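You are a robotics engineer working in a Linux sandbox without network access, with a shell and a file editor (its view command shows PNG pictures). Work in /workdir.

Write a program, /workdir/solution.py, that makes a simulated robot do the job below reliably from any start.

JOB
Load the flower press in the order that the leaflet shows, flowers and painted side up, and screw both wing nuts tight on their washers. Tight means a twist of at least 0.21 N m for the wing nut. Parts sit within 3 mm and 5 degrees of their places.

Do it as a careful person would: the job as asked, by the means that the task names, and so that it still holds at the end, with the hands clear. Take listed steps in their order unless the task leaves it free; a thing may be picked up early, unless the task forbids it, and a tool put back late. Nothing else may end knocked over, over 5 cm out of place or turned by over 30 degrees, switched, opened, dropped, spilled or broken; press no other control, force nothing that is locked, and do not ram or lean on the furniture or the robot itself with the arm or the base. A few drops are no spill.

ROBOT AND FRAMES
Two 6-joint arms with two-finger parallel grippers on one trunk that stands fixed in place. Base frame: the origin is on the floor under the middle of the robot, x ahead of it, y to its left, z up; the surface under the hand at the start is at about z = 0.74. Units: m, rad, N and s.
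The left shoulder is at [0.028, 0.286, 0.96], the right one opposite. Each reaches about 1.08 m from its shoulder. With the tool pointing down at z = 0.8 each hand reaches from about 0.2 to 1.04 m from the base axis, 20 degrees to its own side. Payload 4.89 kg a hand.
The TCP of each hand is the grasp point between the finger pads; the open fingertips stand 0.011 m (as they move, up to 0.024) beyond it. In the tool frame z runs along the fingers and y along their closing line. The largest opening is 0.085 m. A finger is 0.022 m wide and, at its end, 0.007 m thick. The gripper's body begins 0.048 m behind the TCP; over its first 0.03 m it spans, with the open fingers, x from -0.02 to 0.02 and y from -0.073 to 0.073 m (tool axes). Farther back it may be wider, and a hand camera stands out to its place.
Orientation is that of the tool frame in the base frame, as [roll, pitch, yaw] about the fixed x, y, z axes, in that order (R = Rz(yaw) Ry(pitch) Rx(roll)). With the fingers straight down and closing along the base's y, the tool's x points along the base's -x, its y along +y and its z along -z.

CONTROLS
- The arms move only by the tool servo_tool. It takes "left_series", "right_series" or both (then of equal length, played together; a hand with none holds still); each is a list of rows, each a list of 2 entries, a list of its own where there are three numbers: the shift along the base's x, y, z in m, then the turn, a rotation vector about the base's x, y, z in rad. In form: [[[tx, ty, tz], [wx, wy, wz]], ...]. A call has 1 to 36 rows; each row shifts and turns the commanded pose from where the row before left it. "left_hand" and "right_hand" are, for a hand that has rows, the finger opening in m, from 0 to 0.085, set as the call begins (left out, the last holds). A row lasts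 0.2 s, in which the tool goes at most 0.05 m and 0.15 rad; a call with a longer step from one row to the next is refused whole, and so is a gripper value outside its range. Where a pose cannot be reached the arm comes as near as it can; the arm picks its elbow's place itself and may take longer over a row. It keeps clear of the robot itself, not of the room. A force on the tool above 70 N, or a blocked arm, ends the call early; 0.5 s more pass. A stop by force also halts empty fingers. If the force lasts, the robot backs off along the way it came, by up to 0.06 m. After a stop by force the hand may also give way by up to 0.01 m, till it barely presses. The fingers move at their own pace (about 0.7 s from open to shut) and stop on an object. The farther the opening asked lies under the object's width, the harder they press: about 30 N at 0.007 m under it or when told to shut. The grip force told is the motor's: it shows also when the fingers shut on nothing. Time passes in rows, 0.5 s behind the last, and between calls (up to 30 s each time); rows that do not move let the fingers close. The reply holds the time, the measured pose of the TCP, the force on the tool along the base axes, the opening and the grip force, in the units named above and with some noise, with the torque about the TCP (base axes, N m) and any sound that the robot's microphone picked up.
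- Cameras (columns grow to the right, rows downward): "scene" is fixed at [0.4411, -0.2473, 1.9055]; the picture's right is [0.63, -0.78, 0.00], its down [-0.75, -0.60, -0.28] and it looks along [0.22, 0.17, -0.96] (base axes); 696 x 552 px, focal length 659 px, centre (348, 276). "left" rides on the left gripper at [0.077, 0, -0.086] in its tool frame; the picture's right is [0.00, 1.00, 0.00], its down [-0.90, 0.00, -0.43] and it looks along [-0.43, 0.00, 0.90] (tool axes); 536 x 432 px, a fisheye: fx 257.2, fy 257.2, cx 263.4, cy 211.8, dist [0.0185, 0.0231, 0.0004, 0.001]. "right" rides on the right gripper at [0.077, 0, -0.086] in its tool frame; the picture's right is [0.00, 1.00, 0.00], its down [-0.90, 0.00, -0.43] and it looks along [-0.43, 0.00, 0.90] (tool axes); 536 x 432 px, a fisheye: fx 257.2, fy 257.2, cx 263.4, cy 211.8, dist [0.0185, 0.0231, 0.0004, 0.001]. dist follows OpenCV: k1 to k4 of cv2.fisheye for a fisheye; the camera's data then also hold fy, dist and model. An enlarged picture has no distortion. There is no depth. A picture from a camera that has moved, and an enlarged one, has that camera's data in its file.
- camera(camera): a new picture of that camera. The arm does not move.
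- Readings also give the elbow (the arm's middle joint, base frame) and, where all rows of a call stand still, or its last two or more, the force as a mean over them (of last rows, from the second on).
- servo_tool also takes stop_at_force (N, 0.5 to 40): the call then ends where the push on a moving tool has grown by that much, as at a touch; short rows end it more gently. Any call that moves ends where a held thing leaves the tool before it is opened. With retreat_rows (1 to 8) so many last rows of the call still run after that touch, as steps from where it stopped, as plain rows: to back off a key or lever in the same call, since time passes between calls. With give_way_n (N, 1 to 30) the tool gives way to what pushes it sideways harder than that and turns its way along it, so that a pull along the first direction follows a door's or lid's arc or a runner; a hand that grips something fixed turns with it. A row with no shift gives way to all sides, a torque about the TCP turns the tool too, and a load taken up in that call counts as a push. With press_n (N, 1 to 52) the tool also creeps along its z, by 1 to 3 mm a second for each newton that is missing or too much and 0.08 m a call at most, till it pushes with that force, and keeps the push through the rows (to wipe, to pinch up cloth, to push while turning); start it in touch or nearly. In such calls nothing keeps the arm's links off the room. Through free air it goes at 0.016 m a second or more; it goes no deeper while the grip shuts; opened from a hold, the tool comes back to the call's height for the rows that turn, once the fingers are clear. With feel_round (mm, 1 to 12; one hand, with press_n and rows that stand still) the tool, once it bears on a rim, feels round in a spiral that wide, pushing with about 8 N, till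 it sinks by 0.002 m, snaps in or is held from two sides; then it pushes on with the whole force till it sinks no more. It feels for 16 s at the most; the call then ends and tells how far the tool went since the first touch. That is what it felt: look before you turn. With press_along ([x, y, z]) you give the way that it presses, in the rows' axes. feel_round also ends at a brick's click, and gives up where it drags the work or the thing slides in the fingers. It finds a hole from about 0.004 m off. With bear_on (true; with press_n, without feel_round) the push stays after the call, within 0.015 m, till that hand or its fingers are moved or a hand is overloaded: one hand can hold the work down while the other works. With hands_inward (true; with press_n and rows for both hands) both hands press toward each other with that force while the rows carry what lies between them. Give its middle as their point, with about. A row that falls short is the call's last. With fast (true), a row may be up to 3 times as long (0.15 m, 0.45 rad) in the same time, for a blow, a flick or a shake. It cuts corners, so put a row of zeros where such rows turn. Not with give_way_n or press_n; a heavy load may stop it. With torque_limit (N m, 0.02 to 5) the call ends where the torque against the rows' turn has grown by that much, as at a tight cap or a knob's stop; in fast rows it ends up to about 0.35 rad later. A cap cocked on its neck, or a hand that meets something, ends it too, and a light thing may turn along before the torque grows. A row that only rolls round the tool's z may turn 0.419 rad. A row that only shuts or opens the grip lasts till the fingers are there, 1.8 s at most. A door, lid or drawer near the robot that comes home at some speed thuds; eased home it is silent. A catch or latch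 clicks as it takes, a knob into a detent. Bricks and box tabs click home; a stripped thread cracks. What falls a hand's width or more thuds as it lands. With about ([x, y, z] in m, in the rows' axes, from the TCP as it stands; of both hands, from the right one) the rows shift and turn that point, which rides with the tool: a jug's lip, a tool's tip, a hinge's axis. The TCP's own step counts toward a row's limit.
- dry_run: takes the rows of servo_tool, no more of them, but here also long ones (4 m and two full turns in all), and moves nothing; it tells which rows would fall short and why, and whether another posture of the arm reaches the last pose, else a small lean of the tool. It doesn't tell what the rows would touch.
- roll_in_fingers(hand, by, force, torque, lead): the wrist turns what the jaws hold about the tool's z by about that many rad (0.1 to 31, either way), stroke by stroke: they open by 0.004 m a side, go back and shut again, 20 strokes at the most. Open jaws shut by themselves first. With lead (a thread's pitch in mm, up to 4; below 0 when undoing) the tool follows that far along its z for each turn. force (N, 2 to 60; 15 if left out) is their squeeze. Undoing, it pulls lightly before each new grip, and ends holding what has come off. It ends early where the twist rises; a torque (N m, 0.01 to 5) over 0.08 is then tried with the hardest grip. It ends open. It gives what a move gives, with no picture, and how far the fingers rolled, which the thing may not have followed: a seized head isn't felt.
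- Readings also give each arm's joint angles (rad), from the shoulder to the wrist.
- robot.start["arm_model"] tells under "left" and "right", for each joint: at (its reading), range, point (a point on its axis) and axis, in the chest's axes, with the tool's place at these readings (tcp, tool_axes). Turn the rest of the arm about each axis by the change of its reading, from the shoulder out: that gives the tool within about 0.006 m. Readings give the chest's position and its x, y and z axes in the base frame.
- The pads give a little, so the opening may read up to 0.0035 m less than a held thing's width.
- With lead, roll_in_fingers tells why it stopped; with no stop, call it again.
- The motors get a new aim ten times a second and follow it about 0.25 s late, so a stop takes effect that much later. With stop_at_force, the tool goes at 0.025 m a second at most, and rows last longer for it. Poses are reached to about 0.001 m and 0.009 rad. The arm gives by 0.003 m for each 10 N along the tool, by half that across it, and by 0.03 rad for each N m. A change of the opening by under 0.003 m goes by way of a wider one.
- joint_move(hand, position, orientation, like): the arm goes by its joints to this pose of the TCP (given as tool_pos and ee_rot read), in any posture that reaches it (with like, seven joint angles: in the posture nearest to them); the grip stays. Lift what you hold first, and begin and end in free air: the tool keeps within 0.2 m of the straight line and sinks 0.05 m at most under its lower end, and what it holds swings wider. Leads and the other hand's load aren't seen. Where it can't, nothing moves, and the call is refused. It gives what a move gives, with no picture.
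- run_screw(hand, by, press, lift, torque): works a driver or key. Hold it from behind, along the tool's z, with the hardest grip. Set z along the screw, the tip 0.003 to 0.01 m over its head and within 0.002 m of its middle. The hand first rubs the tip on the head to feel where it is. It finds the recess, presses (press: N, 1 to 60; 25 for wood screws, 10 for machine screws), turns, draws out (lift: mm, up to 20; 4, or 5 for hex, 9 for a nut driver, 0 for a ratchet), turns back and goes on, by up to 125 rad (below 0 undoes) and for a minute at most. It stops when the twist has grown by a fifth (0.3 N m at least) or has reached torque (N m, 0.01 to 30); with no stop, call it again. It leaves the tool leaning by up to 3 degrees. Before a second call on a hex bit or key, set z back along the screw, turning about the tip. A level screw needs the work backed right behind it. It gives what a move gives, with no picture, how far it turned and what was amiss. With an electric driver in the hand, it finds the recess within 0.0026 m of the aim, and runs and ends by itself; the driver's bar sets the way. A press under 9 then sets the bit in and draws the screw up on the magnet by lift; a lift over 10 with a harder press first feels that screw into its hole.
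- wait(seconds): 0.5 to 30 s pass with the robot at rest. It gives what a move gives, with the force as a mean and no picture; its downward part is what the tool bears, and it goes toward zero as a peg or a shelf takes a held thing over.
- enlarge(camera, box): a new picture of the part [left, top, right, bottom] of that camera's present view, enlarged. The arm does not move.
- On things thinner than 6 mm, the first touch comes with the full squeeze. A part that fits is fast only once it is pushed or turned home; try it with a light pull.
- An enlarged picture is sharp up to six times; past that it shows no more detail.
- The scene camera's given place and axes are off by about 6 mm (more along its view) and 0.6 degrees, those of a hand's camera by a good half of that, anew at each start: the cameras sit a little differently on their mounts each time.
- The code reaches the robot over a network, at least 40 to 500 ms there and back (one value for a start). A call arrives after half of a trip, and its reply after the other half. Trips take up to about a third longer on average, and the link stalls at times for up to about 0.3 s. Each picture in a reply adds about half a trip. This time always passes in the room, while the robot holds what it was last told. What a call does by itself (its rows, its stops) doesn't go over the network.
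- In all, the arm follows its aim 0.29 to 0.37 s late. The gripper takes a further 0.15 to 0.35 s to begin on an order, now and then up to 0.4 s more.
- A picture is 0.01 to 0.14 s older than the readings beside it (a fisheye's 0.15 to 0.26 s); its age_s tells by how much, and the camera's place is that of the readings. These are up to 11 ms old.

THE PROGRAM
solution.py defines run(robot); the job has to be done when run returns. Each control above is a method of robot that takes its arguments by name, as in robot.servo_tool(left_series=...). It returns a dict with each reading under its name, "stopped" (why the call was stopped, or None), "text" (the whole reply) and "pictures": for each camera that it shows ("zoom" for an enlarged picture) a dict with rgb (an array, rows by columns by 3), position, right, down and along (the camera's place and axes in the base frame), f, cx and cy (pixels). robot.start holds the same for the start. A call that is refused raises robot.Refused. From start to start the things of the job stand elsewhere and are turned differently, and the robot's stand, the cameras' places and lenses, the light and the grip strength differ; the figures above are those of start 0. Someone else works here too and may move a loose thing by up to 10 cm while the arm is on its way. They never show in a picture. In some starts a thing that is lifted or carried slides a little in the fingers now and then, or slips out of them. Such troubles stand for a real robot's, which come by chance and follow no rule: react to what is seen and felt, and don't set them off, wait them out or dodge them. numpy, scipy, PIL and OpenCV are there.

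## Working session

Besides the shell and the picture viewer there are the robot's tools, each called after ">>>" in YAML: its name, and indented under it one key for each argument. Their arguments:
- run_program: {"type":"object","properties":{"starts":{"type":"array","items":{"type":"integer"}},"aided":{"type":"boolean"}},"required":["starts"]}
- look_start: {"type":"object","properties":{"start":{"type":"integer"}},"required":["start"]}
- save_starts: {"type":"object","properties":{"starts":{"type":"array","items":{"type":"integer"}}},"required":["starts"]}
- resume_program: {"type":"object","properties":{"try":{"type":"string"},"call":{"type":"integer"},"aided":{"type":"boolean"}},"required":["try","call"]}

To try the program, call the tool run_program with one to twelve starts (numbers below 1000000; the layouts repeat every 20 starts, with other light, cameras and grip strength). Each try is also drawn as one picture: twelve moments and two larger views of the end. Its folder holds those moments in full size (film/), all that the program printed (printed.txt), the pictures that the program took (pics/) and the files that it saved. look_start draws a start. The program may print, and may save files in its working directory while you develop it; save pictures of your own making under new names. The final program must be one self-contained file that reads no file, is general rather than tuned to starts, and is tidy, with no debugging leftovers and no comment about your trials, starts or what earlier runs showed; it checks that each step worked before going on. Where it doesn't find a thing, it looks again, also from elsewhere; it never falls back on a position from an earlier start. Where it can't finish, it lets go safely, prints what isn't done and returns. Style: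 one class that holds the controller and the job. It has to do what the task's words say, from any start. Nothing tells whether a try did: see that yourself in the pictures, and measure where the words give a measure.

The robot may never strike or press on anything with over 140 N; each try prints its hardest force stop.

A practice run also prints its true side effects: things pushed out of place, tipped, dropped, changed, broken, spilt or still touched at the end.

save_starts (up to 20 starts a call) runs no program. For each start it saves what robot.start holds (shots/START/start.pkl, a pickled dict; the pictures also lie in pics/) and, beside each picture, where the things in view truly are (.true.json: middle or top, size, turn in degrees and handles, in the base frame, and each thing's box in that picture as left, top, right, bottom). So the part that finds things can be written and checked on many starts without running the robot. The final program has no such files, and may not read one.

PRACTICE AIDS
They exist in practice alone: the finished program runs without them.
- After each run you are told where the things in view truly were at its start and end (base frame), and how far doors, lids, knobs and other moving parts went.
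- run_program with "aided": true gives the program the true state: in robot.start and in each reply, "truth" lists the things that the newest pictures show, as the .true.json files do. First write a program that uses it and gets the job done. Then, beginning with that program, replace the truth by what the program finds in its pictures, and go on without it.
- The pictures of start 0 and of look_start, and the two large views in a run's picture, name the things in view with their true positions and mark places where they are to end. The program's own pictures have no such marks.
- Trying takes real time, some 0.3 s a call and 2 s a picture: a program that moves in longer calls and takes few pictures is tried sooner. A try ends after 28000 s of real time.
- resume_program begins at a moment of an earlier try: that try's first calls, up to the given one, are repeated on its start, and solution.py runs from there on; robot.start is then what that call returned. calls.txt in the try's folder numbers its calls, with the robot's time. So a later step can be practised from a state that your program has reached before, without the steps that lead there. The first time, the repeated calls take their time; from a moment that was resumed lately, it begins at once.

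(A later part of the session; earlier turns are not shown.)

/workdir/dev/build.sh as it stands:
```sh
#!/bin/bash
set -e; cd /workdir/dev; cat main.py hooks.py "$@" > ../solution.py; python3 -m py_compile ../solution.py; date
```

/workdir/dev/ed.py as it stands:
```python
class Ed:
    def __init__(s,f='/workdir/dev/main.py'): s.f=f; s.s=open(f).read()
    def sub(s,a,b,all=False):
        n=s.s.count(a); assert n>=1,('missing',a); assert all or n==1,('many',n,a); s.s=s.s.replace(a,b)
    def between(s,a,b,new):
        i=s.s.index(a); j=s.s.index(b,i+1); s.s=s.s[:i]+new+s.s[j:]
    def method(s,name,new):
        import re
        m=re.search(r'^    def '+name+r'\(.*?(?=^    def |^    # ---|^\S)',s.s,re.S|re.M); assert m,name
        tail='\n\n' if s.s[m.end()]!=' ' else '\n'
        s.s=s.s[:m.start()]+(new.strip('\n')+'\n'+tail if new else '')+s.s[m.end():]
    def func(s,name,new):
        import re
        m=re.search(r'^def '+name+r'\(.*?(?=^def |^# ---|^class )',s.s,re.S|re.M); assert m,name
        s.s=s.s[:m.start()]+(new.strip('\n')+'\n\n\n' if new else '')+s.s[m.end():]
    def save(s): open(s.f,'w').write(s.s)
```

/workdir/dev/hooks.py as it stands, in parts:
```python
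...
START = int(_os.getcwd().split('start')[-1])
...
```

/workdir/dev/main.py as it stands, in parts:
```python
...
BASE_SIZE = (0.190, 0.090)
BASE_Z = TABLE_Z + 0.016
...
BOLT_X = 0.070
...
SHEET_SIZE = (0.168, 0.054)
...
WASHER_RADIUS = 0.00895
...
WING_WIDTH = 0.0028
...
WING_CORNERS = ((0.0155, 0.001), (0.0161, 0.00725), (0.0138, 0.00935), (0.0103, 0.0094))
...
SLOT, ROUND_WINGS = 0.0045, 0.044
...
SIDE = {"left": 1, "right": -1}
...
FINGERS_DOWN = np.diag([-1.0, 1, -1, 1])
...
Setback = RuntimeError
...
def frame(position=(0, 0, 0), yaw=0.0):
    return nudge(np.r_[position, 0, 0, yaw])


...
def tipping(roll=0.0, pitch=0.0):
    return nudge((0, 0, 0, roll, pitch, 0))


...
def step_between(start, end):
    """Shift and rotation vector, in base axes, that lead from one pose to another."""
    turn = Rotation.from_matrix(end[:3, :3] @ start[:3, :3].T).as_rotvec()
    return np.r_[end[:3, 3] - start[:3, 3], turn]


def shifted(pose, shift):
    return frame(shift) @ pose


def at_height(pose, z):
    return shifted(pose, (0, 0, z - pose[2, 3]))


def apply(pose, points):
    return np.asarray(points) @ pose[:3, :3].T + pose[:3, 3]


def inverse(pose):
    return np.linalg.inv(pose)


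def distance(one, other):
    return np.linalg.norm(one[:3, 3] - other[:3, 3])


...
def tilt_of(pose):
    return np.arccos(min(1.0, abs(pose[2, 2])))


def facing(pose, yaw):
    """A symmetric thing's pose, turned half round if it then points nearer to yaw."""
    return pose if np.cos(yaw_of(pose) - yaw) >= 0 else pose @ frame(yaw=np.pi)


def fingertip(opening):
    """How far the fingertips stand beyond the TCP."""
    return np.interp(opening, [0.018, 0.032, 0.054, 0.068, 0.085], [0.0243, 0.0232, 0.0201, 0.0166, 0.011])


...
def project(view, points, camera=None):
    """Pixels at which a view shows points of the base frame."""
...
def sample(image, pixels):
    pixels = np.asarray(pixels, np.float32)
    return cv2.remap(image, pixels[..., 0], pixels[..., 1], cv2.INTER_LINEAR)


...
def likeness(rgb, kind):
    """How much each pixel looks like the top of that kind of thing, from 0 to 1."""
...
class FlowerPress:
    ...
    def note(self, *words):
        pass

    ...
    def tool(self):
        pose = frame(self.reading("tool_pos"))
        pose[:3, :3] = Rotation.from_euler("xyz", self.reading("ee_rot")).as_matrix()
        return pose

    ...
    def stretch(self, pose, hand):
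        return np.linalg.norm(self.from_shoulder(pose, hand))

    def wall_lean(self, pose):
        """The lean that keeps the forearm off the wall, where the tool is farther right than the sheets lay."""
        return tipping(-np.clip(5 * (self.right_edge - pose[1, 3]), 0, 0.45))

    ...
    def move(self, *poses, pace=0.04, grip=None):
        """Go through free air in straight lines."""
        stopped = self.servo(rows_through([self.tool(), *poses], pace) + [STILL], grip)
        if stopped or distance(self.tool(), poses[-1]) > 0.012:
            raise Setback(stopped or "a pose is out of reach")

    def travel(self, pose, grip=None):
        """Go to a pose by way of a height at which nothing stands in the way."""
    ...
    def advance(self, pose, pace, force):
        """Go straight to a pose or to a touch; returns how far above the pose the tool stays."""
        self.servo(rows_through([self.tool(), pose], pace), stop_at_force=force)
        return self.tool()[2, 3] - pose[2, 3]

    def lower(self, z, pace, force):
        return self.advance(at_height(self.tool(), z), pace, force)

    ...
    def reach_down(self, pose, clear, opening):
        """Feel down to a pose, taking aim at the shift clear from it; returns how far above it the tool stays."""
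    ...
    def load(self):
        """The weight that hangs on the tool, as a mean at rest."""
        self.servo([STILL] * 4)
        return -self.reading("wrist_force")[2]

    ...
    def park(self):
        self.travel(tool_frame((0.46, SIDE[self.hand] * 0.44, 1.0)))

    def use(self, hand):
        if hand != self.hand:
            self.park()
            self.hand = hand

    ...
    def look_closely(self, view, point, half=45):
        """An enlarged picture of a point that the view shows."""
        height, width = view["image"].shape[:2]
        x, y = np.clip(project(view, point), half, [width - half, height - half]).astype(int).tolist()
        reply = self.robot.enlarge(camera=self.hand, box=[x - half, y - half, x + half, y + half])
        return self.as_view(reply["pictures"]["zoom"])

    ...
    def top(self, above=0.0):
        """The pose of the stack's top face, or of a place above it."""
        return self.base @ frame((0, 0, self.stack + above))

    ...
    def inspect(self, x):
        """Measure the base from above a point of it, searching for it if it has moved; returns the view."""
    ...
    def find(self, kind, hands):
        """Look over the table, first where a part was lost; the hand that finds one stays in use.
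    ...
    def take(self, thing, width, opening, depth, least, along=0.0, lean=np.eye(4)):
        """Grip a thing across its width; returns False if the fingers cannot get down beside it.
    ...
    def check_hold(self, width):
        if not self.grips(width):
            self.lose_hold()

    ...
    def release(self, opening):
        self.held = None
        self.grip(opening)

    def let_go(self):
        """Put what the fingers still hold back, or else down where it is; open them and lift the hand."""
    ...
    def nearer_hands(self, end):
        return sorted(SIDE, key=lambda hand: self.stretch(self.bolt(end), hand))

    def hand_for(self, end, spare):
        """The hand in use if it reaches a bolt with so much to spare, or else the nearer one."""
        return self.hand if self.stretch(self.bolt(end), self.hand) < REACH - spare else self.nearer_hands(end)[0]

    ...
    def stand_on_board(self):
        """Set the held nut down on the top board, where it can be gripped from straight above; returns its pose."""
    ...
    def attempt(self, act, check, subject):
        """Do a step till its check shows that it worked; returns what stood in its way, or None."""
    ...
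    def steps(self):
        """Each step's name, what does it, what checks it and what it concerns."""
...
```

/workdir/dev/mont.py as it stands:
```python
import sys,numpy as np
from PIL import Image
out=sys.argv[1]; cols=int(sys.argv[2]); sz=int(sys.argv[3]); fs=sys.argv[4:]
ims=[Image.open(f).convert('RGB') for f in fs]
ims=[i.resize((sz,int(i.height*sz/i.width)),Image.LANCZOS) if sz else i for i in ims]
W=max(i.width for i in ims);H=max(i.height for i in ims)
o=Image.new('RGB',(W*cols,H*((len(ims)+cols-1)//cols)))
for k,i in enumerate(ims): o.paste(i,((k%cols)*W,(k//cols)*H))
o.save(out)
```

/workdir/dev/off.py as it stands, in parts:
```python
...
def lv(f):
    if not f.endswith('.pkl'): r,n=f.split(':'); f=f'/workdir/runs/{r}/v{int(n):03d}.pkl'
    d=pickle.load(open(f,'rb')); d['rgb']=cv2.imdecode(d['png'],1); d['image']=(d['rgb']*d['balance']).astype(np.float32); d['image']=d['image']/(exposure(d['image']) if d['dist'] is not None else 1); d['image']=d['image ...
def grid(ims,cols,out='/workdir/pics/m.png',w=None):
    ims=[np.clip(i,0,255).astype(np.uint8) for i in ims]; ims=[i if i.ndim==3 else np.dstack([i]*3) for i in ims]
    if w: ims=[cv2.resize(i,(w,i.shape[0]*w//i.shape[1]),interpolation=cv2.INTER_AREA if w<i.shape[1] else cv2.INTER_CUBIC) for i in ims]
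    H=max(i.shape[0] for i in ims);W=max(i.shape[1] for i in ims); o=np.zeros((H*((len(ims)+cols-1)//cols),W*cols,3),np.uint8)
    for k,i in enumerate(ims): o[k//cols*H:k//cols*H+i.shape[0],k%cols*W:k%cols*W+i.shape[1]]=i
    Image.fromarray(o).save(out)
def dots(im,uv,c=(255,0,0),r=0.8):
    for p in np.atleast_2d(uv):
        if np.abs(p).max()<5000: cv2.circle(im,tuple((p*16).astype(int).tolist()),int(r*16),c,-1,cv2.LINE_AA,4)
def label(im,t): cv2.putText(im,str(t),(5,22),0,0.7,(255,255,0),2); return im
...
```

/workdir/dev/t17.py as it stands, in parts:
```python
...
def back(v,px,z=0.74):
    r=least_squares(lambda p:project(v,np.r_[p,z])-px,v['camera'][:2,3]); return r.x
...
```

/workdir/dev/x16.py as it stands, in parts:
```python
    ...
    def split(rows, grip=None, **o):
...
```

```bash
cd /workdir/dev; python3 t53.py; ./lg2.sh 038 "wing nut" 3 2>/dev/null | head -5; cat lg2.sh
```

```text
146 median [0.4486 0.58   0.2    1.     0.    ] sd of colour slide [-2.04 -0.9   0.2   1.05  2.16]
027_start201:192 -0.56 0.64 -1.4 0.96 0.0 ['0.0081', '0.0005']
027_start211:126 2.0 0.72 1.7 0.9 0.01 ['0.0007']
030_start128:131 0.0 0.0 1.5 1.0 0.0 ['0.0011']
030_start133:175 0.76 0.81 -4.0 0.4 0.0 ['0.0061', '-0.0006']
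030_start137:183 0.2 1.0 -0.2 0.67 0.0 ['0.0002']
031_start213:98 0.43 0.5 0.1 0.67 0.0 ['0.0074', '0.0073', '-0.0003']
031_start213:114 -1.05 0.75 -1.3 1.0 0.0 ['0.0007']
031_start216:114 1.43 0.58 1.2 1.0 0.02 ['0.0057', '-0.0012']
031_start217:90 1.29 0.83 1.0 1.0 0.0 ['-0.0007']
031_start217:101 -0.73 0.5 -1.2 0.68 0.0 ['0.0006']
031_start218:99 -0.0 0.0 -0.1 0.67 0.0 ['0.0005']
031_start218:111 5.91 0.35 -0.0 1.0 0.0 ['-0.0']
031_start219:109 1.24 0.5 0.9 1.0 0.04 ['0.0069', '0.0067', '-0.001']
031_start228:88 -1.62 0.58 3.2 1.0 0.01 ['0.004', '0.0039', '0.0035']
034_start140:129 0.0 0.0 -4.0 0.0 0.01 ['-0.0']
034_start142:106 1.43 0.69 1.2 1.0 0.0 ['0.0013']
034_start143:101 0.52 0.75 0.3 0.79 0.0 ['-0.0005']
034_start144:189 0.96 0.33 0.4 0.67 0.0 ['0.0005']
034_start149:185 3.4 0.83 3.0 0.78 0.0 ['0.0062', '-0.0007']
034_start151:120 1.65 0.5 1.2 1.0 0.0 ['0.0005']
034_start154:177 0.0 0.0 1.4 1.0 0.0 ['0.0011']
034_start154:197 1.31 0.83 1.0 0.67 0.0 ['-0.0005']
036_start240:116 5.81 0.4 -0.5 1.0 0.04 ['0.0081', '0.0019']
036_start242:100 1.25 0.75 1.0 1.0 0.0 ['-0.0002']
036_start243:105 4.68 0.39 -0.9 0.67 0.0 ['0.0068', '0.0002']
036_start244:111 -0.5 0.61 -1.2 1.0 0.01 ['0.0014']
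036_start245:93 4.87 0.48 -0.5 0.78 0.0 ['0.003', '-0.0026']
036_start246:94 5.72 0.22 -0.2 1.0 0.0 ['0.0004']
036_start248:100 1.31 0.67 0.5 1.0 0.0 ['-0.0005']
036_start250:96 1.31 0.5 1.0 1.0 0.0 ['-0.0008']
036_start251:105 0.0 0.0 -2.4 1.0 0.0 ['0.0081', '0.0065', '0.0007']
037_start172:174 1.85 1.0 1.4 1.0 0.0 ['-0.0006']
037_start175:137 -0.13 0.44 -0.5 0.68 0.0 ['0.0001']
037_start179:192 2.59 0.5 2.7 1.0 0.03 ['0.0076', '0.0023']
037_start179:212 -0.0 0.0 -2.0 1.0 0.0 ['0.0065', '0.0']
038_start253:95 1.41 0.83 1.1 1.0 0.0 ['0.0061', '-0.0006']
038_start253:111 0.41 0.56 0.2 0.67 0.0 ['0.0007']
038_start256:97 5.7 0.53 -1.3 1.0 0.0 ['0.0021']
038_start256:211 -0.5 0.72 -1.3 0.67 0.0 ['0.008', '0.0011']
038_start259:102 0.0 0.0 1.3 1.0 0.0 ['0.0071', '0.0023']
038_start259:113 6.15 0.2 0.7 1.0 0.0 ['0.0068', '0.0001']
038_start260:93 0.17 0.94 -0.3 0.69 0.0 ['0.0002']
038_start261:93 2.17 0.75 2.1 1.0 0.0 ['0.0012']
038_start262:108 1.31 0.83 1.1 1.0 0.0 ['0.0003']
#!/bin/bash
# lg2.sh run step lines: the essentials of one step
awk -v n="STEP $2" 'index($0,n){p=1} p&&/RESULT/{print; exit} p' /workdir/runs/$1/log.txt | grep -v "settled\|stopped in row.*as much as was asked\|\] base \[.*support \(1\|0.[89]\)\|\] bolt \[\|placed.*colour 0.0$\|\] [a-z ]* \[(\[" | sed 's/the commanded pose is now the.*\[/[/; s/stopped: stopped in row//; s/ [0-9]*s v/ v/; s/the part has slipped out of the fingers/slip/; s/^\[[0-9]* /[/' | cut -c1-120 | head -${3:-30}
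```

```bash
cd /workdir/dev && cat > t54.py <<'E'
from off import *
ims=[]
for r in "030_start133:175 034_start140:129 036_start251:105 037_start179:212 031_start228:88 038_start256:97 034_start149:185 036_start245:93".split():
    v=lv(r); before=v['tool']@v['held']; im=np.clip(v['image'],0,255).astype(np.uint8)
    x,z=WING_CORNERS[0]
    dots(im,project(v,apply(before,[(-x,0,z-s) for s in np.arange(-0.004,0.0101,0.001)])),(255,0,0),1.5)
    dots(im,project(v,apply(before,[(-x,0,z)])),(0,255,0),3)
    dots(im,project(v,apply(before,[(-a,0,b) for a,b in WING_CORNERS[1:]])),(0,0,255),3)
    ims.append(label(im,r))
grid(ims,4,w=400)
E
python3 t54.py
```

```text
(no output)
```

View /workdir/pics/m.png

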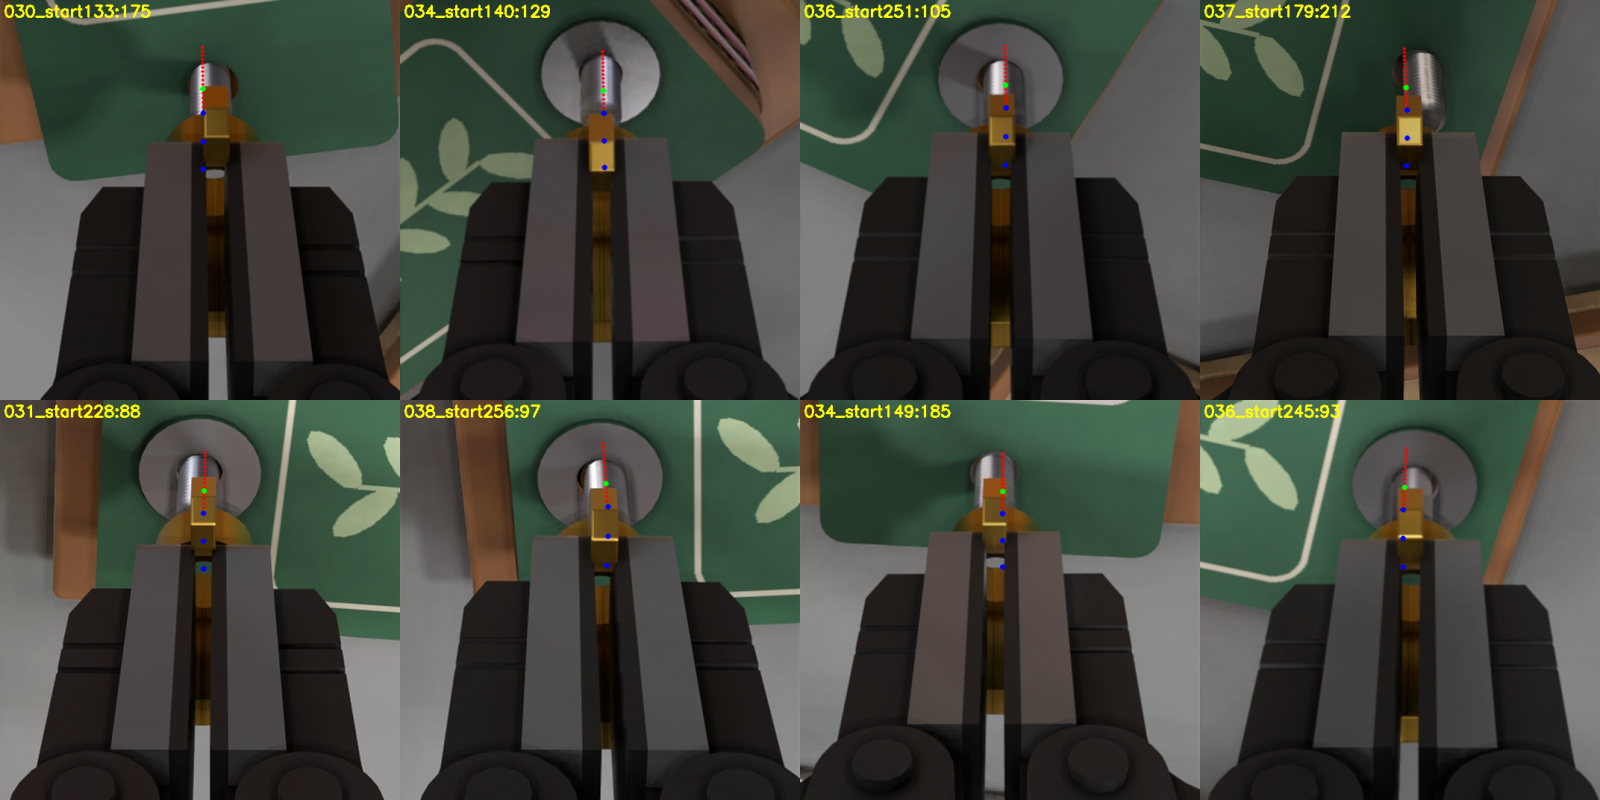

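```bash
cd /workdir/dev && cat > e26.py <<'E'
from ed import Ed
e=Ed()
e.func('held_nut_outline','')
e.sub('''def slid(pose,''','''def nut_sink(view, nut):
    """How far a held nut has slid down in the fingers, from where the brass of its nearer wing ends."""
    sinks = np.arange(-0.004, 0.008, 0.0001)
    points = [[(-WING_END[0], y, WING_END[1] - sink) for y in np.linspace(-0.0025, 0.0025, 11)] for sink in sinks]
    brass = likeness(sample(view["image"], project(view, apply(nut, points))), "wing nut") - 0.5
    lengths = np.cumsum(cv2.blur(brass.astype(np.float32), (3, 1)), 0)
    return max(sinks[lengths.max(1).argmax()], 0.0)


def slid(pose,''')
e.sub('WING_CORNERS = ((0.0155, 0.001), (0.0161, 0.00725), (0.0138, 0.00935), (0.0103, 0.0094))','WING_END = (0.0155, 0.001)')
e.sub('''        else:
            width, outline = (2 * WASHER_RADIUS, washer_outline) if kind == "washer" else (WING_WIDTH, held_nut_outline)
            self.check_hold(width)
''','''        elif kind == "wing nut":
            self.check_hold(WING_WIDTH)
            pose, support = before @ frame((0, 0, -nut_sink(self.look_closely(view, before[:3, 3]), before))), 1.0
        else:
            self.check_hold(2 * WASHER_RADIUS)
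''')
e.sub('''self.look_closely(view, before[:3, 3]), outline, starts,''','''self.look_closely(view, before[:3, 3]), washer_outline, starts,''')
e.save()
E
python3 e26.py && grep -n "^# ---.*edge fitting" -B6 main.py && cat > t55.py <<'E'
from off import *
R=pickle.load(open('/tmp/held.pkl','rb'))
for r in R:
    v=lv(r[0]); s=nut_sink(v,v['tool']@v['held'])*1000
    if abs(s-max(r[3],0))>0.3 or s>1.5: print(r[0],np.round(r[1:4],1),'new',round(s,1),r[6])
E
python3 t55.py
```

```text
396-    flanks = [(end * x, side * WING_WIDTH / 2, 0.007, 0, side, 0, 1, 0, 0)
397-              for end, side, x in product((-1, 1), (-1, 1), np.linspace(0.009, 0.0145, 5))]
398-    return [rim[rim[:, 0, 1] > 0.0025], rim[rim[:, 0, 1] < -0.0025],
399-            circle(BORE_RADIUS, 24, hole=True), np.reshape(flanks, (-1, 3, 3))]
400-
401-
402:# ---------------------------------------------------------------- edge fitting
027_start211:126 [2.  0.7 1.7] new 1.7 ['0.0007']
030_start133:175 [ 0.8  0.8 -4. ] new 0.5 ['0.0061', '-0.0006']
031_start228:88 [-1.6  0.6  3.2] new 3.2 ['0.004', '0.0039', '0.0035']
034_start149:185 [3.4 0.8 3. ] new 3.2 ['0.0062', '-0.0007']
037_start179:192 [2.6 0.5 2.7] new 2.8 ['0.0076', '0.0023']
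038_start261:93 [2.2 0.8 2.1] new 2.1 ['0.0012']
```

```bash
cd /workdir/dev && cat > e27.py <<'E'
from ed import Ed
e=Ed()
e.method('take_nut','''
    def take_nut(self, nut):
        """Grip a nut by its wings; returns how far the hand leans, away from the wall or from a rim beside the nut."""
        nut = facing(nut, 0.9 * nut[1, 3])
        grips = [(along, self.wall_lean(nut)) for along in (0, -0.009, 0.009)]
        for lean in sorted((leaning(yaw_of(nut), roll) for roll in (-0.45, 0.45)), key=lambda lean: -lean[1, 2]):
            if nut[1, 3] + 0.35 * lean[1, 2] > self.right_edge:
                grips.append((0, lean))
        for along, lean in grips:
            slant = tilt_of(lean)
            if self.take(nut, WING_WIDTH, 0.008 + 0.007 * slant, -0.0005 - 0.005 * slant, -0.0045, along, lean):
                self.held[:3, :3] = (tipping(-step_between(FINGERS_DOWN, self.held)[3]) @ self.held)[:3, :3]
                return slant
        raise Setback("the fingers cannot get round the wing nut")
''')
e.sub('''def tool_frame(''','''def leaning(yaw, roll, pitch=0.0):
    """A tipping about the level axes of a thing with that yaw."""
    return frame(yaw=yaw) @ tipping(roll, pitch) @ frame(yaw=-yaw)


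def tool_frame(''')
e.sub('''        lean = frame(yaw=yaw_of(sheet)) @ tipping(roll, -pitch) @ frame(yaw=-yaw_of(sheet))
''','')
e.sub('depth, -0.0007, along, lean)','depth, -0.0007, along, leaning(yaw_of(sheet), roll, -pitch))')
e.sub('''        self.layers = []  ''','''        self.home = None                # its pose while it was loaded
        self.layers = []  ''')
e.sub('''        self.release(0.066)

''','''        self.release(0.066)
        self.home = self.base

''')
e.sub('''    # ------------------------------------------------------------ the job
''','''    def slide_back(self, end):
        """If the screwing has dragged the press far along, grip it by its top board and slide it back."""
        self.use(self.hand_for(end, 0.03))
        for _ in range(3):
            self.inspect(end * BOLT_X)
            if distance(self.base, self.home) < 0.035 and abs(step_between(self.home, self.base)[5]) < 0.35:
                return
            if self.take(facing(self.top(), 0.0), SHEET_SIZE[1], 0.066, 0.008, 0.0045):
                self.held = None
                self.advance(self.home @ inverse(self.base) @ self.tool(), 0.004, 8)
                self.base = self.tool() @ inverse(self.source) @ self.base
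                self.base = at_height(frame(self.base[:3, 3], yaw_of(self.base)), BASE_Z)
                self.release(0.066)
        raise Setback("the press does not slide back")

    # ------------------------------------------------------------ the job
''')
e.sub('''            yield name, self.screw_down, lambda end, done: done, end
''','''            yield name, self.screw_down, lambda end, done: done, end
        yield "leaving the press in its place", self.slide_back, lambda end, done: done, 0
''')
e.save()
E
python3 e27.py; grep -n "SETBACK\|take depth\|small wing\|STEP" ../runs/038_start256/log.txt | sed -n 20,100p | cut -c1-150; grep -c . ../runs/038_start259/calls.txt; tail -8 ../runs/038_start259/log.txt | cut -c1-200; ls ../runs/038_start259 | grep ck_
```

```text
164:[224 346s v69] take depth 0.0094 along 0.0 lean 0.0 of 0.008
174:[238 362s v73] STEP washer 2
184:[255 388s v81] take depth 0.0094 along 0.0 lean 0.0 of 0.008
194:[269 404s v85] STEP setting on wing nut 1
198:[277 417s v89] small wing nut [ 0.7566 -0.6194  0.748 ] -0.627 support 0.92
202:[284 425s v93] small wing nut [ 0.7568 -0.6196  0.7479] -0.626 support 0.94
204:[290 438s v93] take depth -0.0014 along 0 lean 0.45 of -0.0028
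208:[298 452s v95] small wing nut [ 0.6829 -0.0812  0.7931] 0.142 support 0.95
210:[301 459s v95] take depth -0.0007 along 0 lean 0.0 of -0.0005
218:[313 472s v99] small wing nut [ 0.7054 -0.1793  0.8002] -0.649 support 0.24
219:[313 472s v99] SETBACK the part is not in its place
221:[318 476s v101] small wing nut [ 0.7064 -0.1814  0.7997] -0.595 support 0.31
224:[323 482s v104] small wing nut [ 0.6896 -0.1108  0.7965] -1.601 support 0.29
227:[329 491s v107] small wing nut [0.5207 0.0799 0.7482] -0.696 support 0.96
232:[335 497s v111] small wing nut [0.5206 0.0798 0.7479] -0.697 support 0.92
234:[338 504s v111] take depth -0.0005 along 0 lean 0.0 of -0.0005
238:[346 519s v113] small wing nut [ 0.6836 -0.0803  0.793 ] -1.484 support 0.94
242:[353 530s v117] small wing nut [ 0.6831 -0.0812  0.7931] -1.482 support 0.92
244:[357 536s v117] take depth -0.0009 along 0 lean 0.0 of -0.0005
251:[371 552s v121] small wing nut [ 0.7058 -0.1789  0.8007] -1.486 support 0.91
252:[371 552s v121] STEP setting on wing nut 2
255:[376 559s v124] small wing nut [ 0.7298 -0.2208  0.7486] 0.05 support 0.92
259:[382 567s v128] small wing nut [ 0.7298 -0.2209  0.7482] 0.05 support 0.95
262:[386 576s v128] take depth -0.0077 along 0 lean 0.0 of -0.0005
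265:[392 585s v128] take depth -0.0077 along -0.009 lean 0.0 of -0.0005
268:[397 594s v128] take depth -0.0067 along 0.009 lean 0.0 of -0.0005
269:[397 594s v128] SETBACK the fingers cannot get round the wing nut
271:[402 599s v130] small wing nut [ 0.673  -0.0436  0.7798] -1.1 support 0.28
274:[407 606s v133] small wing nut [ 0.7298 -0.2208  0.7484] 0.05 support 0.92
278:[413 614s v137] small wing nut [ 0.7297 -0.2209  0.7483] 0.05 support 0.95
281:[417 624s v137] take depth -0.0052 along 0 lean 0.0 of -0.0005
284:[421 631s v137] take depth -0.0065 along -0.009 lean 0.0 of -0.0005
287:[427 641s v137] take depth -0.0065 along 0.009 lean 0.0 of -0.0005
288:[427 641s v137] SETBACK the fingers cannot get round the wing nut
290:[432 646s v139] small wing nut [ 0.6754 -0.0426  0.7844] -1.179 support 0.29
293:[437 653s v142] small wing nut [ 0.7297 -0.2207  0.7483] 0.049 support 0.94
297:[443 661s v146] small wing nut [ 0.7302 -0.2206  0.7481] 0.044 support 0.92
300:[446 669s v146] take depth -0.0076 along 0 lean 0.0 of -0.0005
303:[451 677s v146] take depth -0.0074 along -0.009 lean 0.0 of -0.0005
306:[457 686s v146] take depth -0.0069 along 0.009 lean 0.0 of -0.0005
307:[457 686s v146] SETBACK the fingers cannot get round the wing nut
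309:[462 692s v148] small wing nut [ 0.6752 -0.0421  0.7851] -1.13 support 0.3
312:[467 699s v151] small wing nut [ 0.7297 -0.2208  0.7483] 0.051 support 0.94
316:[473 707s v155] small wing nut [ 0.7298 -0.2208  0.7483] 0.05 support 0.95
319:[476 715s v155] take depth -0.0061 along 0 lean 0.0 of -0.0005
322:[481 723s v155] take depth -0.0073 along -0.009 lean 0.0 of -0.0005
325:[486 732s v155] take depth -0.0069 along 0.009 lean 0.0 of -0.0005
326:[486 732s v155] SETBACK the fingers cannot get round the wing nut
328:[491 737s v157] small wing nut [ 0.6755 -0.0424  0.7887] -1.215 support 0.25
331:[496 744s v160] small wing nut [ 0.7297 -0.221   0.7485] 0.048 support 0.95
335:[502 752s v164] small wing nut [ 0.7299 -0.221   0.7485] 0.05 support 0.96
338:[506 761s v164] take depth -0.0074 along 0 lean 0.0 of -0.0005
341:[511 769s v164] take depth -0.0074 along -0.009 lean 0.0 of -0.0005
344:[517 778s v164] take depth -0.007 along 0.009 lean 0.0 of -0.0005
345:[517 778s v164] SETBACK the fingers cannot get round the wing nut
347:[522 784s v166] small wing nut [ 0.6755 -0.0427  0.7852] -1.198 support 0.26
350:[527 791s v169] small wing nut [ 0.7299 -0.2207  0.7484] 0.049 support 0.92
354:[533 799s v173] small wing nut [ 0.73   -0.2211  0.7483] 0.049 support 0.98
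357:[537 808s v173] take depth -0.0074 along 0 lean 0.0 of -0.0005
360:[542 816s v173] take depth -0.0072 along -0.009 lean 0.0 of -0.0005
363:[547 824s v173] take depth -0.0061 along 0.009 lean 0.0 of -0.0005
364:[547 824s v173] SETBACK the fingers cannot get round the wing nut
366:[552 829s v175] small wing nut [ 0.6756 -0.0423  0.7832] -1.333 support 0.28
369:[557 836s v178] small wing nut [ 0.7298 -0.2206  0.7484] 0.049 support 0.95
373:[563 844s v182] small wing nut [ 0.7299 -0.2209  0.7481] 0.049 support 0.95
376:[566 853s v182] take depth -0.0074 along 0 lean 0.0 of -0.0005
379:[571 861s v182] take depth -0.0075 along -0.009 lean 0.0 of -0.0005
382:[575 868s v182] take depth -0.0076 along 0.009 lean 0.0 of -0.0005
383:[575 868s v182] SETBACK the fingers cannot get round the wing nut
385:[580 873s v184] small wing nut [ 0.6755 -0.0418  0.7829] -1.14 support 0.27
388:[585 880s v187] small wing nut [ 0.7301 -0.2208  0.7484] 0.051 support 0.95
392:[591 888s v191] small wing nut [ 0.7297 -0.2209  0.7481] 0.05 support 0.92
395:[594 897s v191] take depth -0.006 along 0 lean 0.0 of -0.0005
398:[600 906s v191] take depth -0.0071 along -0.009 lean 0.0 of -0.0005
401:[605 914s v191] take depth -0.0074 along 0.009 lean 0.0 of -0.0005
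402:[605 914s v191] SETBACK the fingers cannot get round the wing nut
404:[610 920s v193] small wing nut [ 0.6757 -0.0431  0.8105] -1.257 support 0.22
407:[615 927s v196] small wing nut [ 0.7298 -0.221   0.7486] 0.048 support 0.95
411:[621 936s v200] small wing nut [ 0.7297 -0.2208  0.7483] 0.049 support 0.92
414:[624 944s v200] take depth -0.0068 along 0 lean 0.0 of -0.0005
417:[629 953s v200] take depth -0.0072 along -0.009 lean 0.0 of -0.0005
482
[467 934s v119] STEP checking wing nut 2
[470 940s v120] base [0.6803 0.0208 0.756 ] -0.6506 support 0.1 3
[470 940s v120] base [0.6882 0.0256 0.7562] -0.767 support 1.0 3
[472 942s v121] base [0.6885 0.0258 0.756 ] -0.7671 support 1.0 3
[473 942s v122] small wing nut [0.6381 0.0744 0.7946] 0.445 support 0.92
[476 947s v122] settled 2 [ 0.2  0.5 -0.4  1.4  0.7  3.2]
[478 957s v122] stopped: stopped in row 13 (left hand): the torque grew by the amount asked; the commanded pose is  [0.6393, 0.0742, 0.8195]
[478 957s v122] stroke True 0.0006 [0.6393, 0.0742, 0.8195] 0.44 0.14 0.0074 [2.1, 1.0, -0.3] [0.01, -0.06, 0.36]
ck_0.pkl
ck_105.pkl
ck_131.pkl
ck_17.pkl
ck_186.pkl
ck_206.pkl
ck_226.pkl
ck_245.pkl
ck_276.pkl
ck_307.pkl
ck_336.pkl
ck_34.pkl
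ck_366.pkl
ck_416.pkl
ck_467.pkl
ck_60.pkl
ck_86.pkl
ck_end.pkl
```

```bash
cd /workdir/dev && cat > e28.py <<'E'
from ed import Ed
e=Ed()
e.method('slide_back','''
    def slide_back(self, _):
        """If the screwing has dragged the press far along, grip it by its top board and slide it back."""
        self.use(self.hand_for(0, 0.03))
        for _ in range(4):
            self.inspect(0.0)
            if distance(self.base, self.home) < 0.035 and abs(step_between(self.home, self.base)[5]) < DRAGGED:
                return
            if self.take(facing(self.top(), 0.0), SHEET_SIZE[1], 0.066, 0.008, 0.0045):
                goal, self.base, self.held = self.home @ inverse(self.base) @ self.tool(), self.home, None
                self.advance(goal, 0.004, 8)
                self.release(0.066)
        raise Setback("the press does not slide back")
''')
e.sub('self.slide_back, lambda end, done: done, 0','self.slide_back, lambda _, done: done, None')
e.sub('lambda hand, done: done','lambda _, done: done')
e.sub('lambda end, done: done','lambda _, done: done')
e.sub('''SLOT, ROUND_WINGS = 0.0045, 0.044
''','''SLOT, ROUND_WINGS = 0.0045, 0.044

# The turn (rad) beyond which a press that was dragged along is slid back.
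DRAGGED = 0.33
''')
e.save()
E
python3 e28.py; python3 - <<'E'
import json,glob
for i in (16,8,3):
    f=glob.glob(f'/workdir/shots/{i}/pics/*scene*.true.json')[0]
    d=json.load(open(f)); d=d if isinstance(d,list) else d.get('things',d)
    for t in d: print({k:v for k,v in t.items() if k not in('box',)})
    print()
    break
E
```

```text
{'name': 'flower press base', 'centre': [0.688, -0.11, 0.77], 'size': [0.19, 0.09, 0.061], 'yaw': -78.0, 'tilt': 0, 'foot_top_z': [0.74, 0.801]}
{'name': 'corrugated spacer', 'centre': [0.749, 0.108, 0.764], 'size': [0.168, 0.054, 0.004], 'yaw': 8.0, 'tilt': 0, 'foot_top_z': [0.762, 0.766]}
{'name': 'flower blotter', 'centre': [0.739, 0.185, 0.763], 'size': [0.168, 0.054, 0.002], 'yaw': 8.0, 'tilt': 0, 'foot_top_z': [0.762, 0.764]}
{'name': 'pink blotter', 'centre': [0.749, -0.274, 0.763], 'size': [0.168, 0.054, 0.002], 'yaw': 1.0, 'tilt': 0, 'foot_top_z': [0.762, 0.764]}
{'name': 'corrugated spacer', 'centre': [0.75, -0.352, 0.764], 'size': [0.168, 0.054, 0.004], 'yaw': 1.0, 'tilt': 0, 'foot_top_z': [0.762, 0.766]}
{'name': 'flower blotter', 'centre': [0.753, -0.508, 0.763], 'size': [0.168, 0.054, 0.002], 'yaw': 1.0, 'tilt': 0, 'foot_top_z': [0.762, 0.764]}
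{'name': 'pink blotter', 'centre': [0.719, 0.34, 0.763], 'size': [0.168, 0.054, 0.002], 'yaw': 8.0, 'tilt': 0, 'foot_top_z': [0.762, 0.764]}
{'name': 'corrugated spacer', 'centre': [0.729, 0.263, 0.764], 'size': [0.168, 0.054, 0.004], 'yaw': 8.0, 'tilt': 0, 'foot_top_z': [0.762, 0.766]}
{'name': 'press top board', 'centre': [0.752, -0.43, 0.767], 'size': [0.168, 0.054, 0.009], 'yaw': 1.0, 'tilt': 0, 'foot_top_z': [0.762, 0.771]}
{'name': 'washer', 'centre': [0.63, 0.109, 0.762], 'size': [0.018, 0.018, 0.002], 'yaw': -82.0, 'tilt': 0, 'foot_top_z': [0.761, 0.763]}
{'name': 'washer', 'centre': [0.631, -0.293, 0.762], 'size': [0.018, 0.018, 0.002], 'yaw': -89.0, 'tilt': 0, 'foot_top_z': [0.761, 0.763]}
{'name': 'wing nut', 'centre': [0.52, 0.08, 0.749], 'size': [0.032, 0.013, 0.018], 'yaw': 140.0, 'tilt': 0, 'foot_top_z': [0.74, 0.757]}
{'name': 'wing nut', 'centre': [0.756, -0.62, 0.749], 'size': [0.032, 0.013, 0.018], 'yaw': -36.0, 'tilt': 0, 'foot_top_z': [0.74, 0.757]}
{'name': 'spacer tray', 'centre': [0.729, -0.391, 0.753], 'size': [0.32, 0.25, 0.026], 'yaw': -89.0, 'tilt': 0, 'foot_top_z': [0.74, 0.766]}
{'name': 'blotter tray', 'centre': [0.712, 0.221, 0.753], 'size': [0.32, 0.25, 0.026], 'yaw': -82.0, 'tilt': 0, 'foot_top_z': [0.74, 0.766]}
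```

```bash
cd /workdir && python3 dev/mont.py pics/m.png 4 480 $(for i in 0 1 2 3 4 5 6 7 8 9 10 11; do ls shots/$i/pics/000_scene.png; done)
```

```text
(no output)
```

View /workdir/pics/m.png

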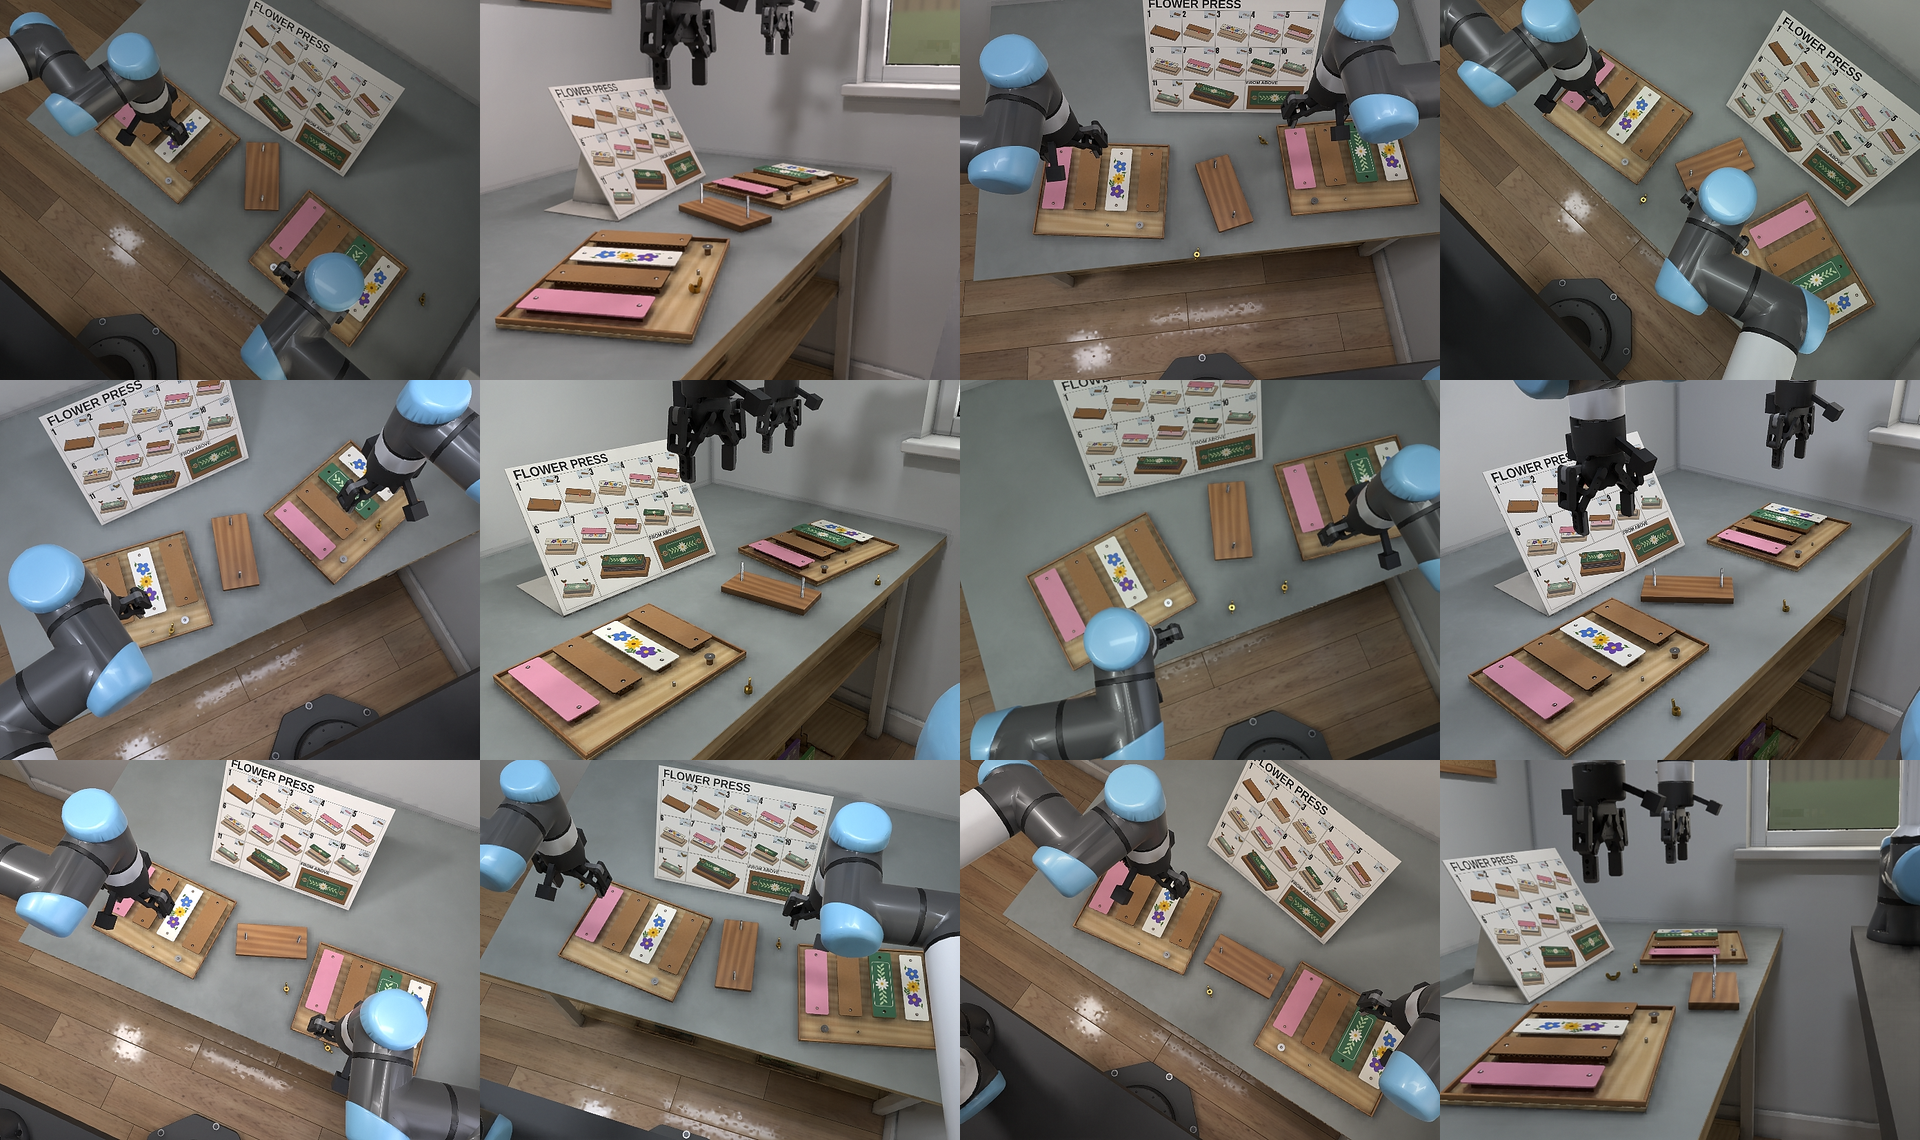

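```bash
cd /workdir/dev && cat > x17.py <<'E'
# harness: nut pushed up to a tray rim; slide-back of the finished press
import random as _rd
_rng = _rd.Random(START)
def to_rim(d):
    things = {t['name'] + str(i): t for i, t in enumerate(_TRUTH)}
    nut = d.find("wing nut", d.nearer_hands(1))
    if d.take_nut(nut) > 0.05:
        d.take_nut(d.stand_on_board())
    best = None
    for t in things.values():
        if 'tray' not in t['name']: continue
        tray = frame(t['centre'], np.radians(t['yaw']))
        for s in (-1, 1):
            for a in (-0.08, -0.04, 0, 0.04, 0.08):
                p = tray @ frame((s * 0.16, a, 0), 0 if s > 0 else np.pi)      # x points away from the rim
                q = apply(p, (0.02, 0, 0))
                if q[1] < -0.35 or d.stretch(frame(q), d.hand) > 0.85 or q[1] * SIDE[d.hand] < -0.25: continue
                clear = np.linalg.norm(np.maximum(np.abs(apply(inverse(d.base), q)[:2]) - np.array(BASE_SIZE) / 2, 0))
                clear = min([clear] + [np.linalg.norm(np.subtract(o['centre'][:2], q[:2])) for o in things.values() if 'nut' in o['name']])
                clear = min(clear, 0.07) + 0.01 * _rng.random()
                if best is None or clear > best[0]: best = (clear, p)
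    p = best[1]; yaw = yaw_of(facing(p @ frame(yaw=np.pi / 2), 0.0))
    place = frame(np.r_[apply(p, (0.022, 0, 0))[:2], 0.748], yaw)
    d.travel(shifted(place, (0, 0, 0.02)) @ inverse(d.held)); d.lower((place @ inverse(d.held))[2, 3] - 0.004, 0.003, 2); d.release(0.012)
    start = tool_frame(np.r_[apply(p, (0.042, 0, 0))[:2], 0.7425 + fingertip(0)], yaw)
    d.reach_down(start, (0, 0, 0.02), 0.0)
    d.advance(shifted(d.tool(), -(0.042 - 0.0135 - _rng.uniform(0.0065, 0.009)) * p[:3, 0]), 0.003, 3)
    d.move(shifted(d.tool(), 0.005 * p[:3, 0]))
    d.note('RIM', np.round(p[:2, 3], 3), round(yaw, 2), round(best[0], 3))
    d.trail = place[None, :2, 3]
def script(d):
    global DRAGGED, _TRUTH
    _TRUTH = _pk.load(open('/workdir/dev/truth20.pkl', 'rb'))[START % 20]
    for name, act, check, subject in list(d.steps()):
        d.note('STEP', name); t0 = d.robot.t
        if name == 'setting on wing nut 1':
            try: to_rim(d)
            except Setback as s: d.note('RIM failed', s); d.let_go()
        if name.startswith('leaving'):
            home = d.home; d.note('TURNED', np.round(step_between(home, d.base), 3))
            d.home = home @ frame((0.0, 0, 0), -0.45)
            d.note('RESULT away', d.attempt(act, check, subject), np.round(step_between(d.home, d.base), 3))
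            d.home = home
        trouble = d.attempt(act, check, subject)
        if 'nut' in name or 'leav' in name or trouble: d.note('RESULT', name, trouble, d.attempts, round(d.robot.t - t0), np.round(step_between(d.home, d.base), 3) if d.home is not None else '')
        if trouble is not None: break
    d.let_go(); d.park()
E
python3 - <<'E'
import json,glob,pickle
T={}
for i in range(20):
    seen={}
    for f in glob.glob(f'/workdir/shots/{i}/pics/*.true.json'):
        d=json.load(open(f)); d=d if isinstance(d,list) else d.get('things',d)
        for t in d: seen[(t['name'],tuple(t['centre']))]=t
    T[i]=list(seen.values()); print(i,[t['centre'][:2] for t in T[i] if 'tray' in t['name']])
pickle.dump(T,open('/workdir/dev/truth20.pkl','wb'))
E
./build.sh x17.py
```

```text
0 [[0.711, 0.222], [0.692, -0.333]]
1 [[0.594, 0.239], [0.61, -0.376]]
2 [[0.649, 0.201], [0.651, -0.422]]
3 [[0.636, 0.264], [0.652, -0.356]]
4 [[0.657, 0.354], [0.646, -0.21]]
5 [[0.613, -0.356], [0.612, 0.285]]
6 [[0.716, -0.377], [0.701, 0.24]]
7 [[0.623, 0.334], [0.642, -0.338]]
8 [[0.69, -0.257], [0.722, 0.329]]
9 [[0.598, 0.204], [0.605, -0.382]]
10 [[0.542, -0.33], [0.569, 0.245]]
11 [[0.569, 0.182], [0.554, -0.464]]
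12 [[0.758, 0.362], [0.76, -0.27]]
13 [[0.671, -0.378], [0.696, 0.211]]
14 [[0.677, -0.432], [0.647, 0.215]]
15 [[0.706, 0.266], [0.689, -0.308]]
16 [[0.729, -0.391], [0.712, 0.221]]
17 [[0.671, 0.321], [0.668, -0.275]]
18 [[0.54, 0.318], [0.545, -0.281]]
19 [[0.692, -0.262], [0.727, 0.289]]
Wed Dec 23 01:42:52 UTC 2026
```

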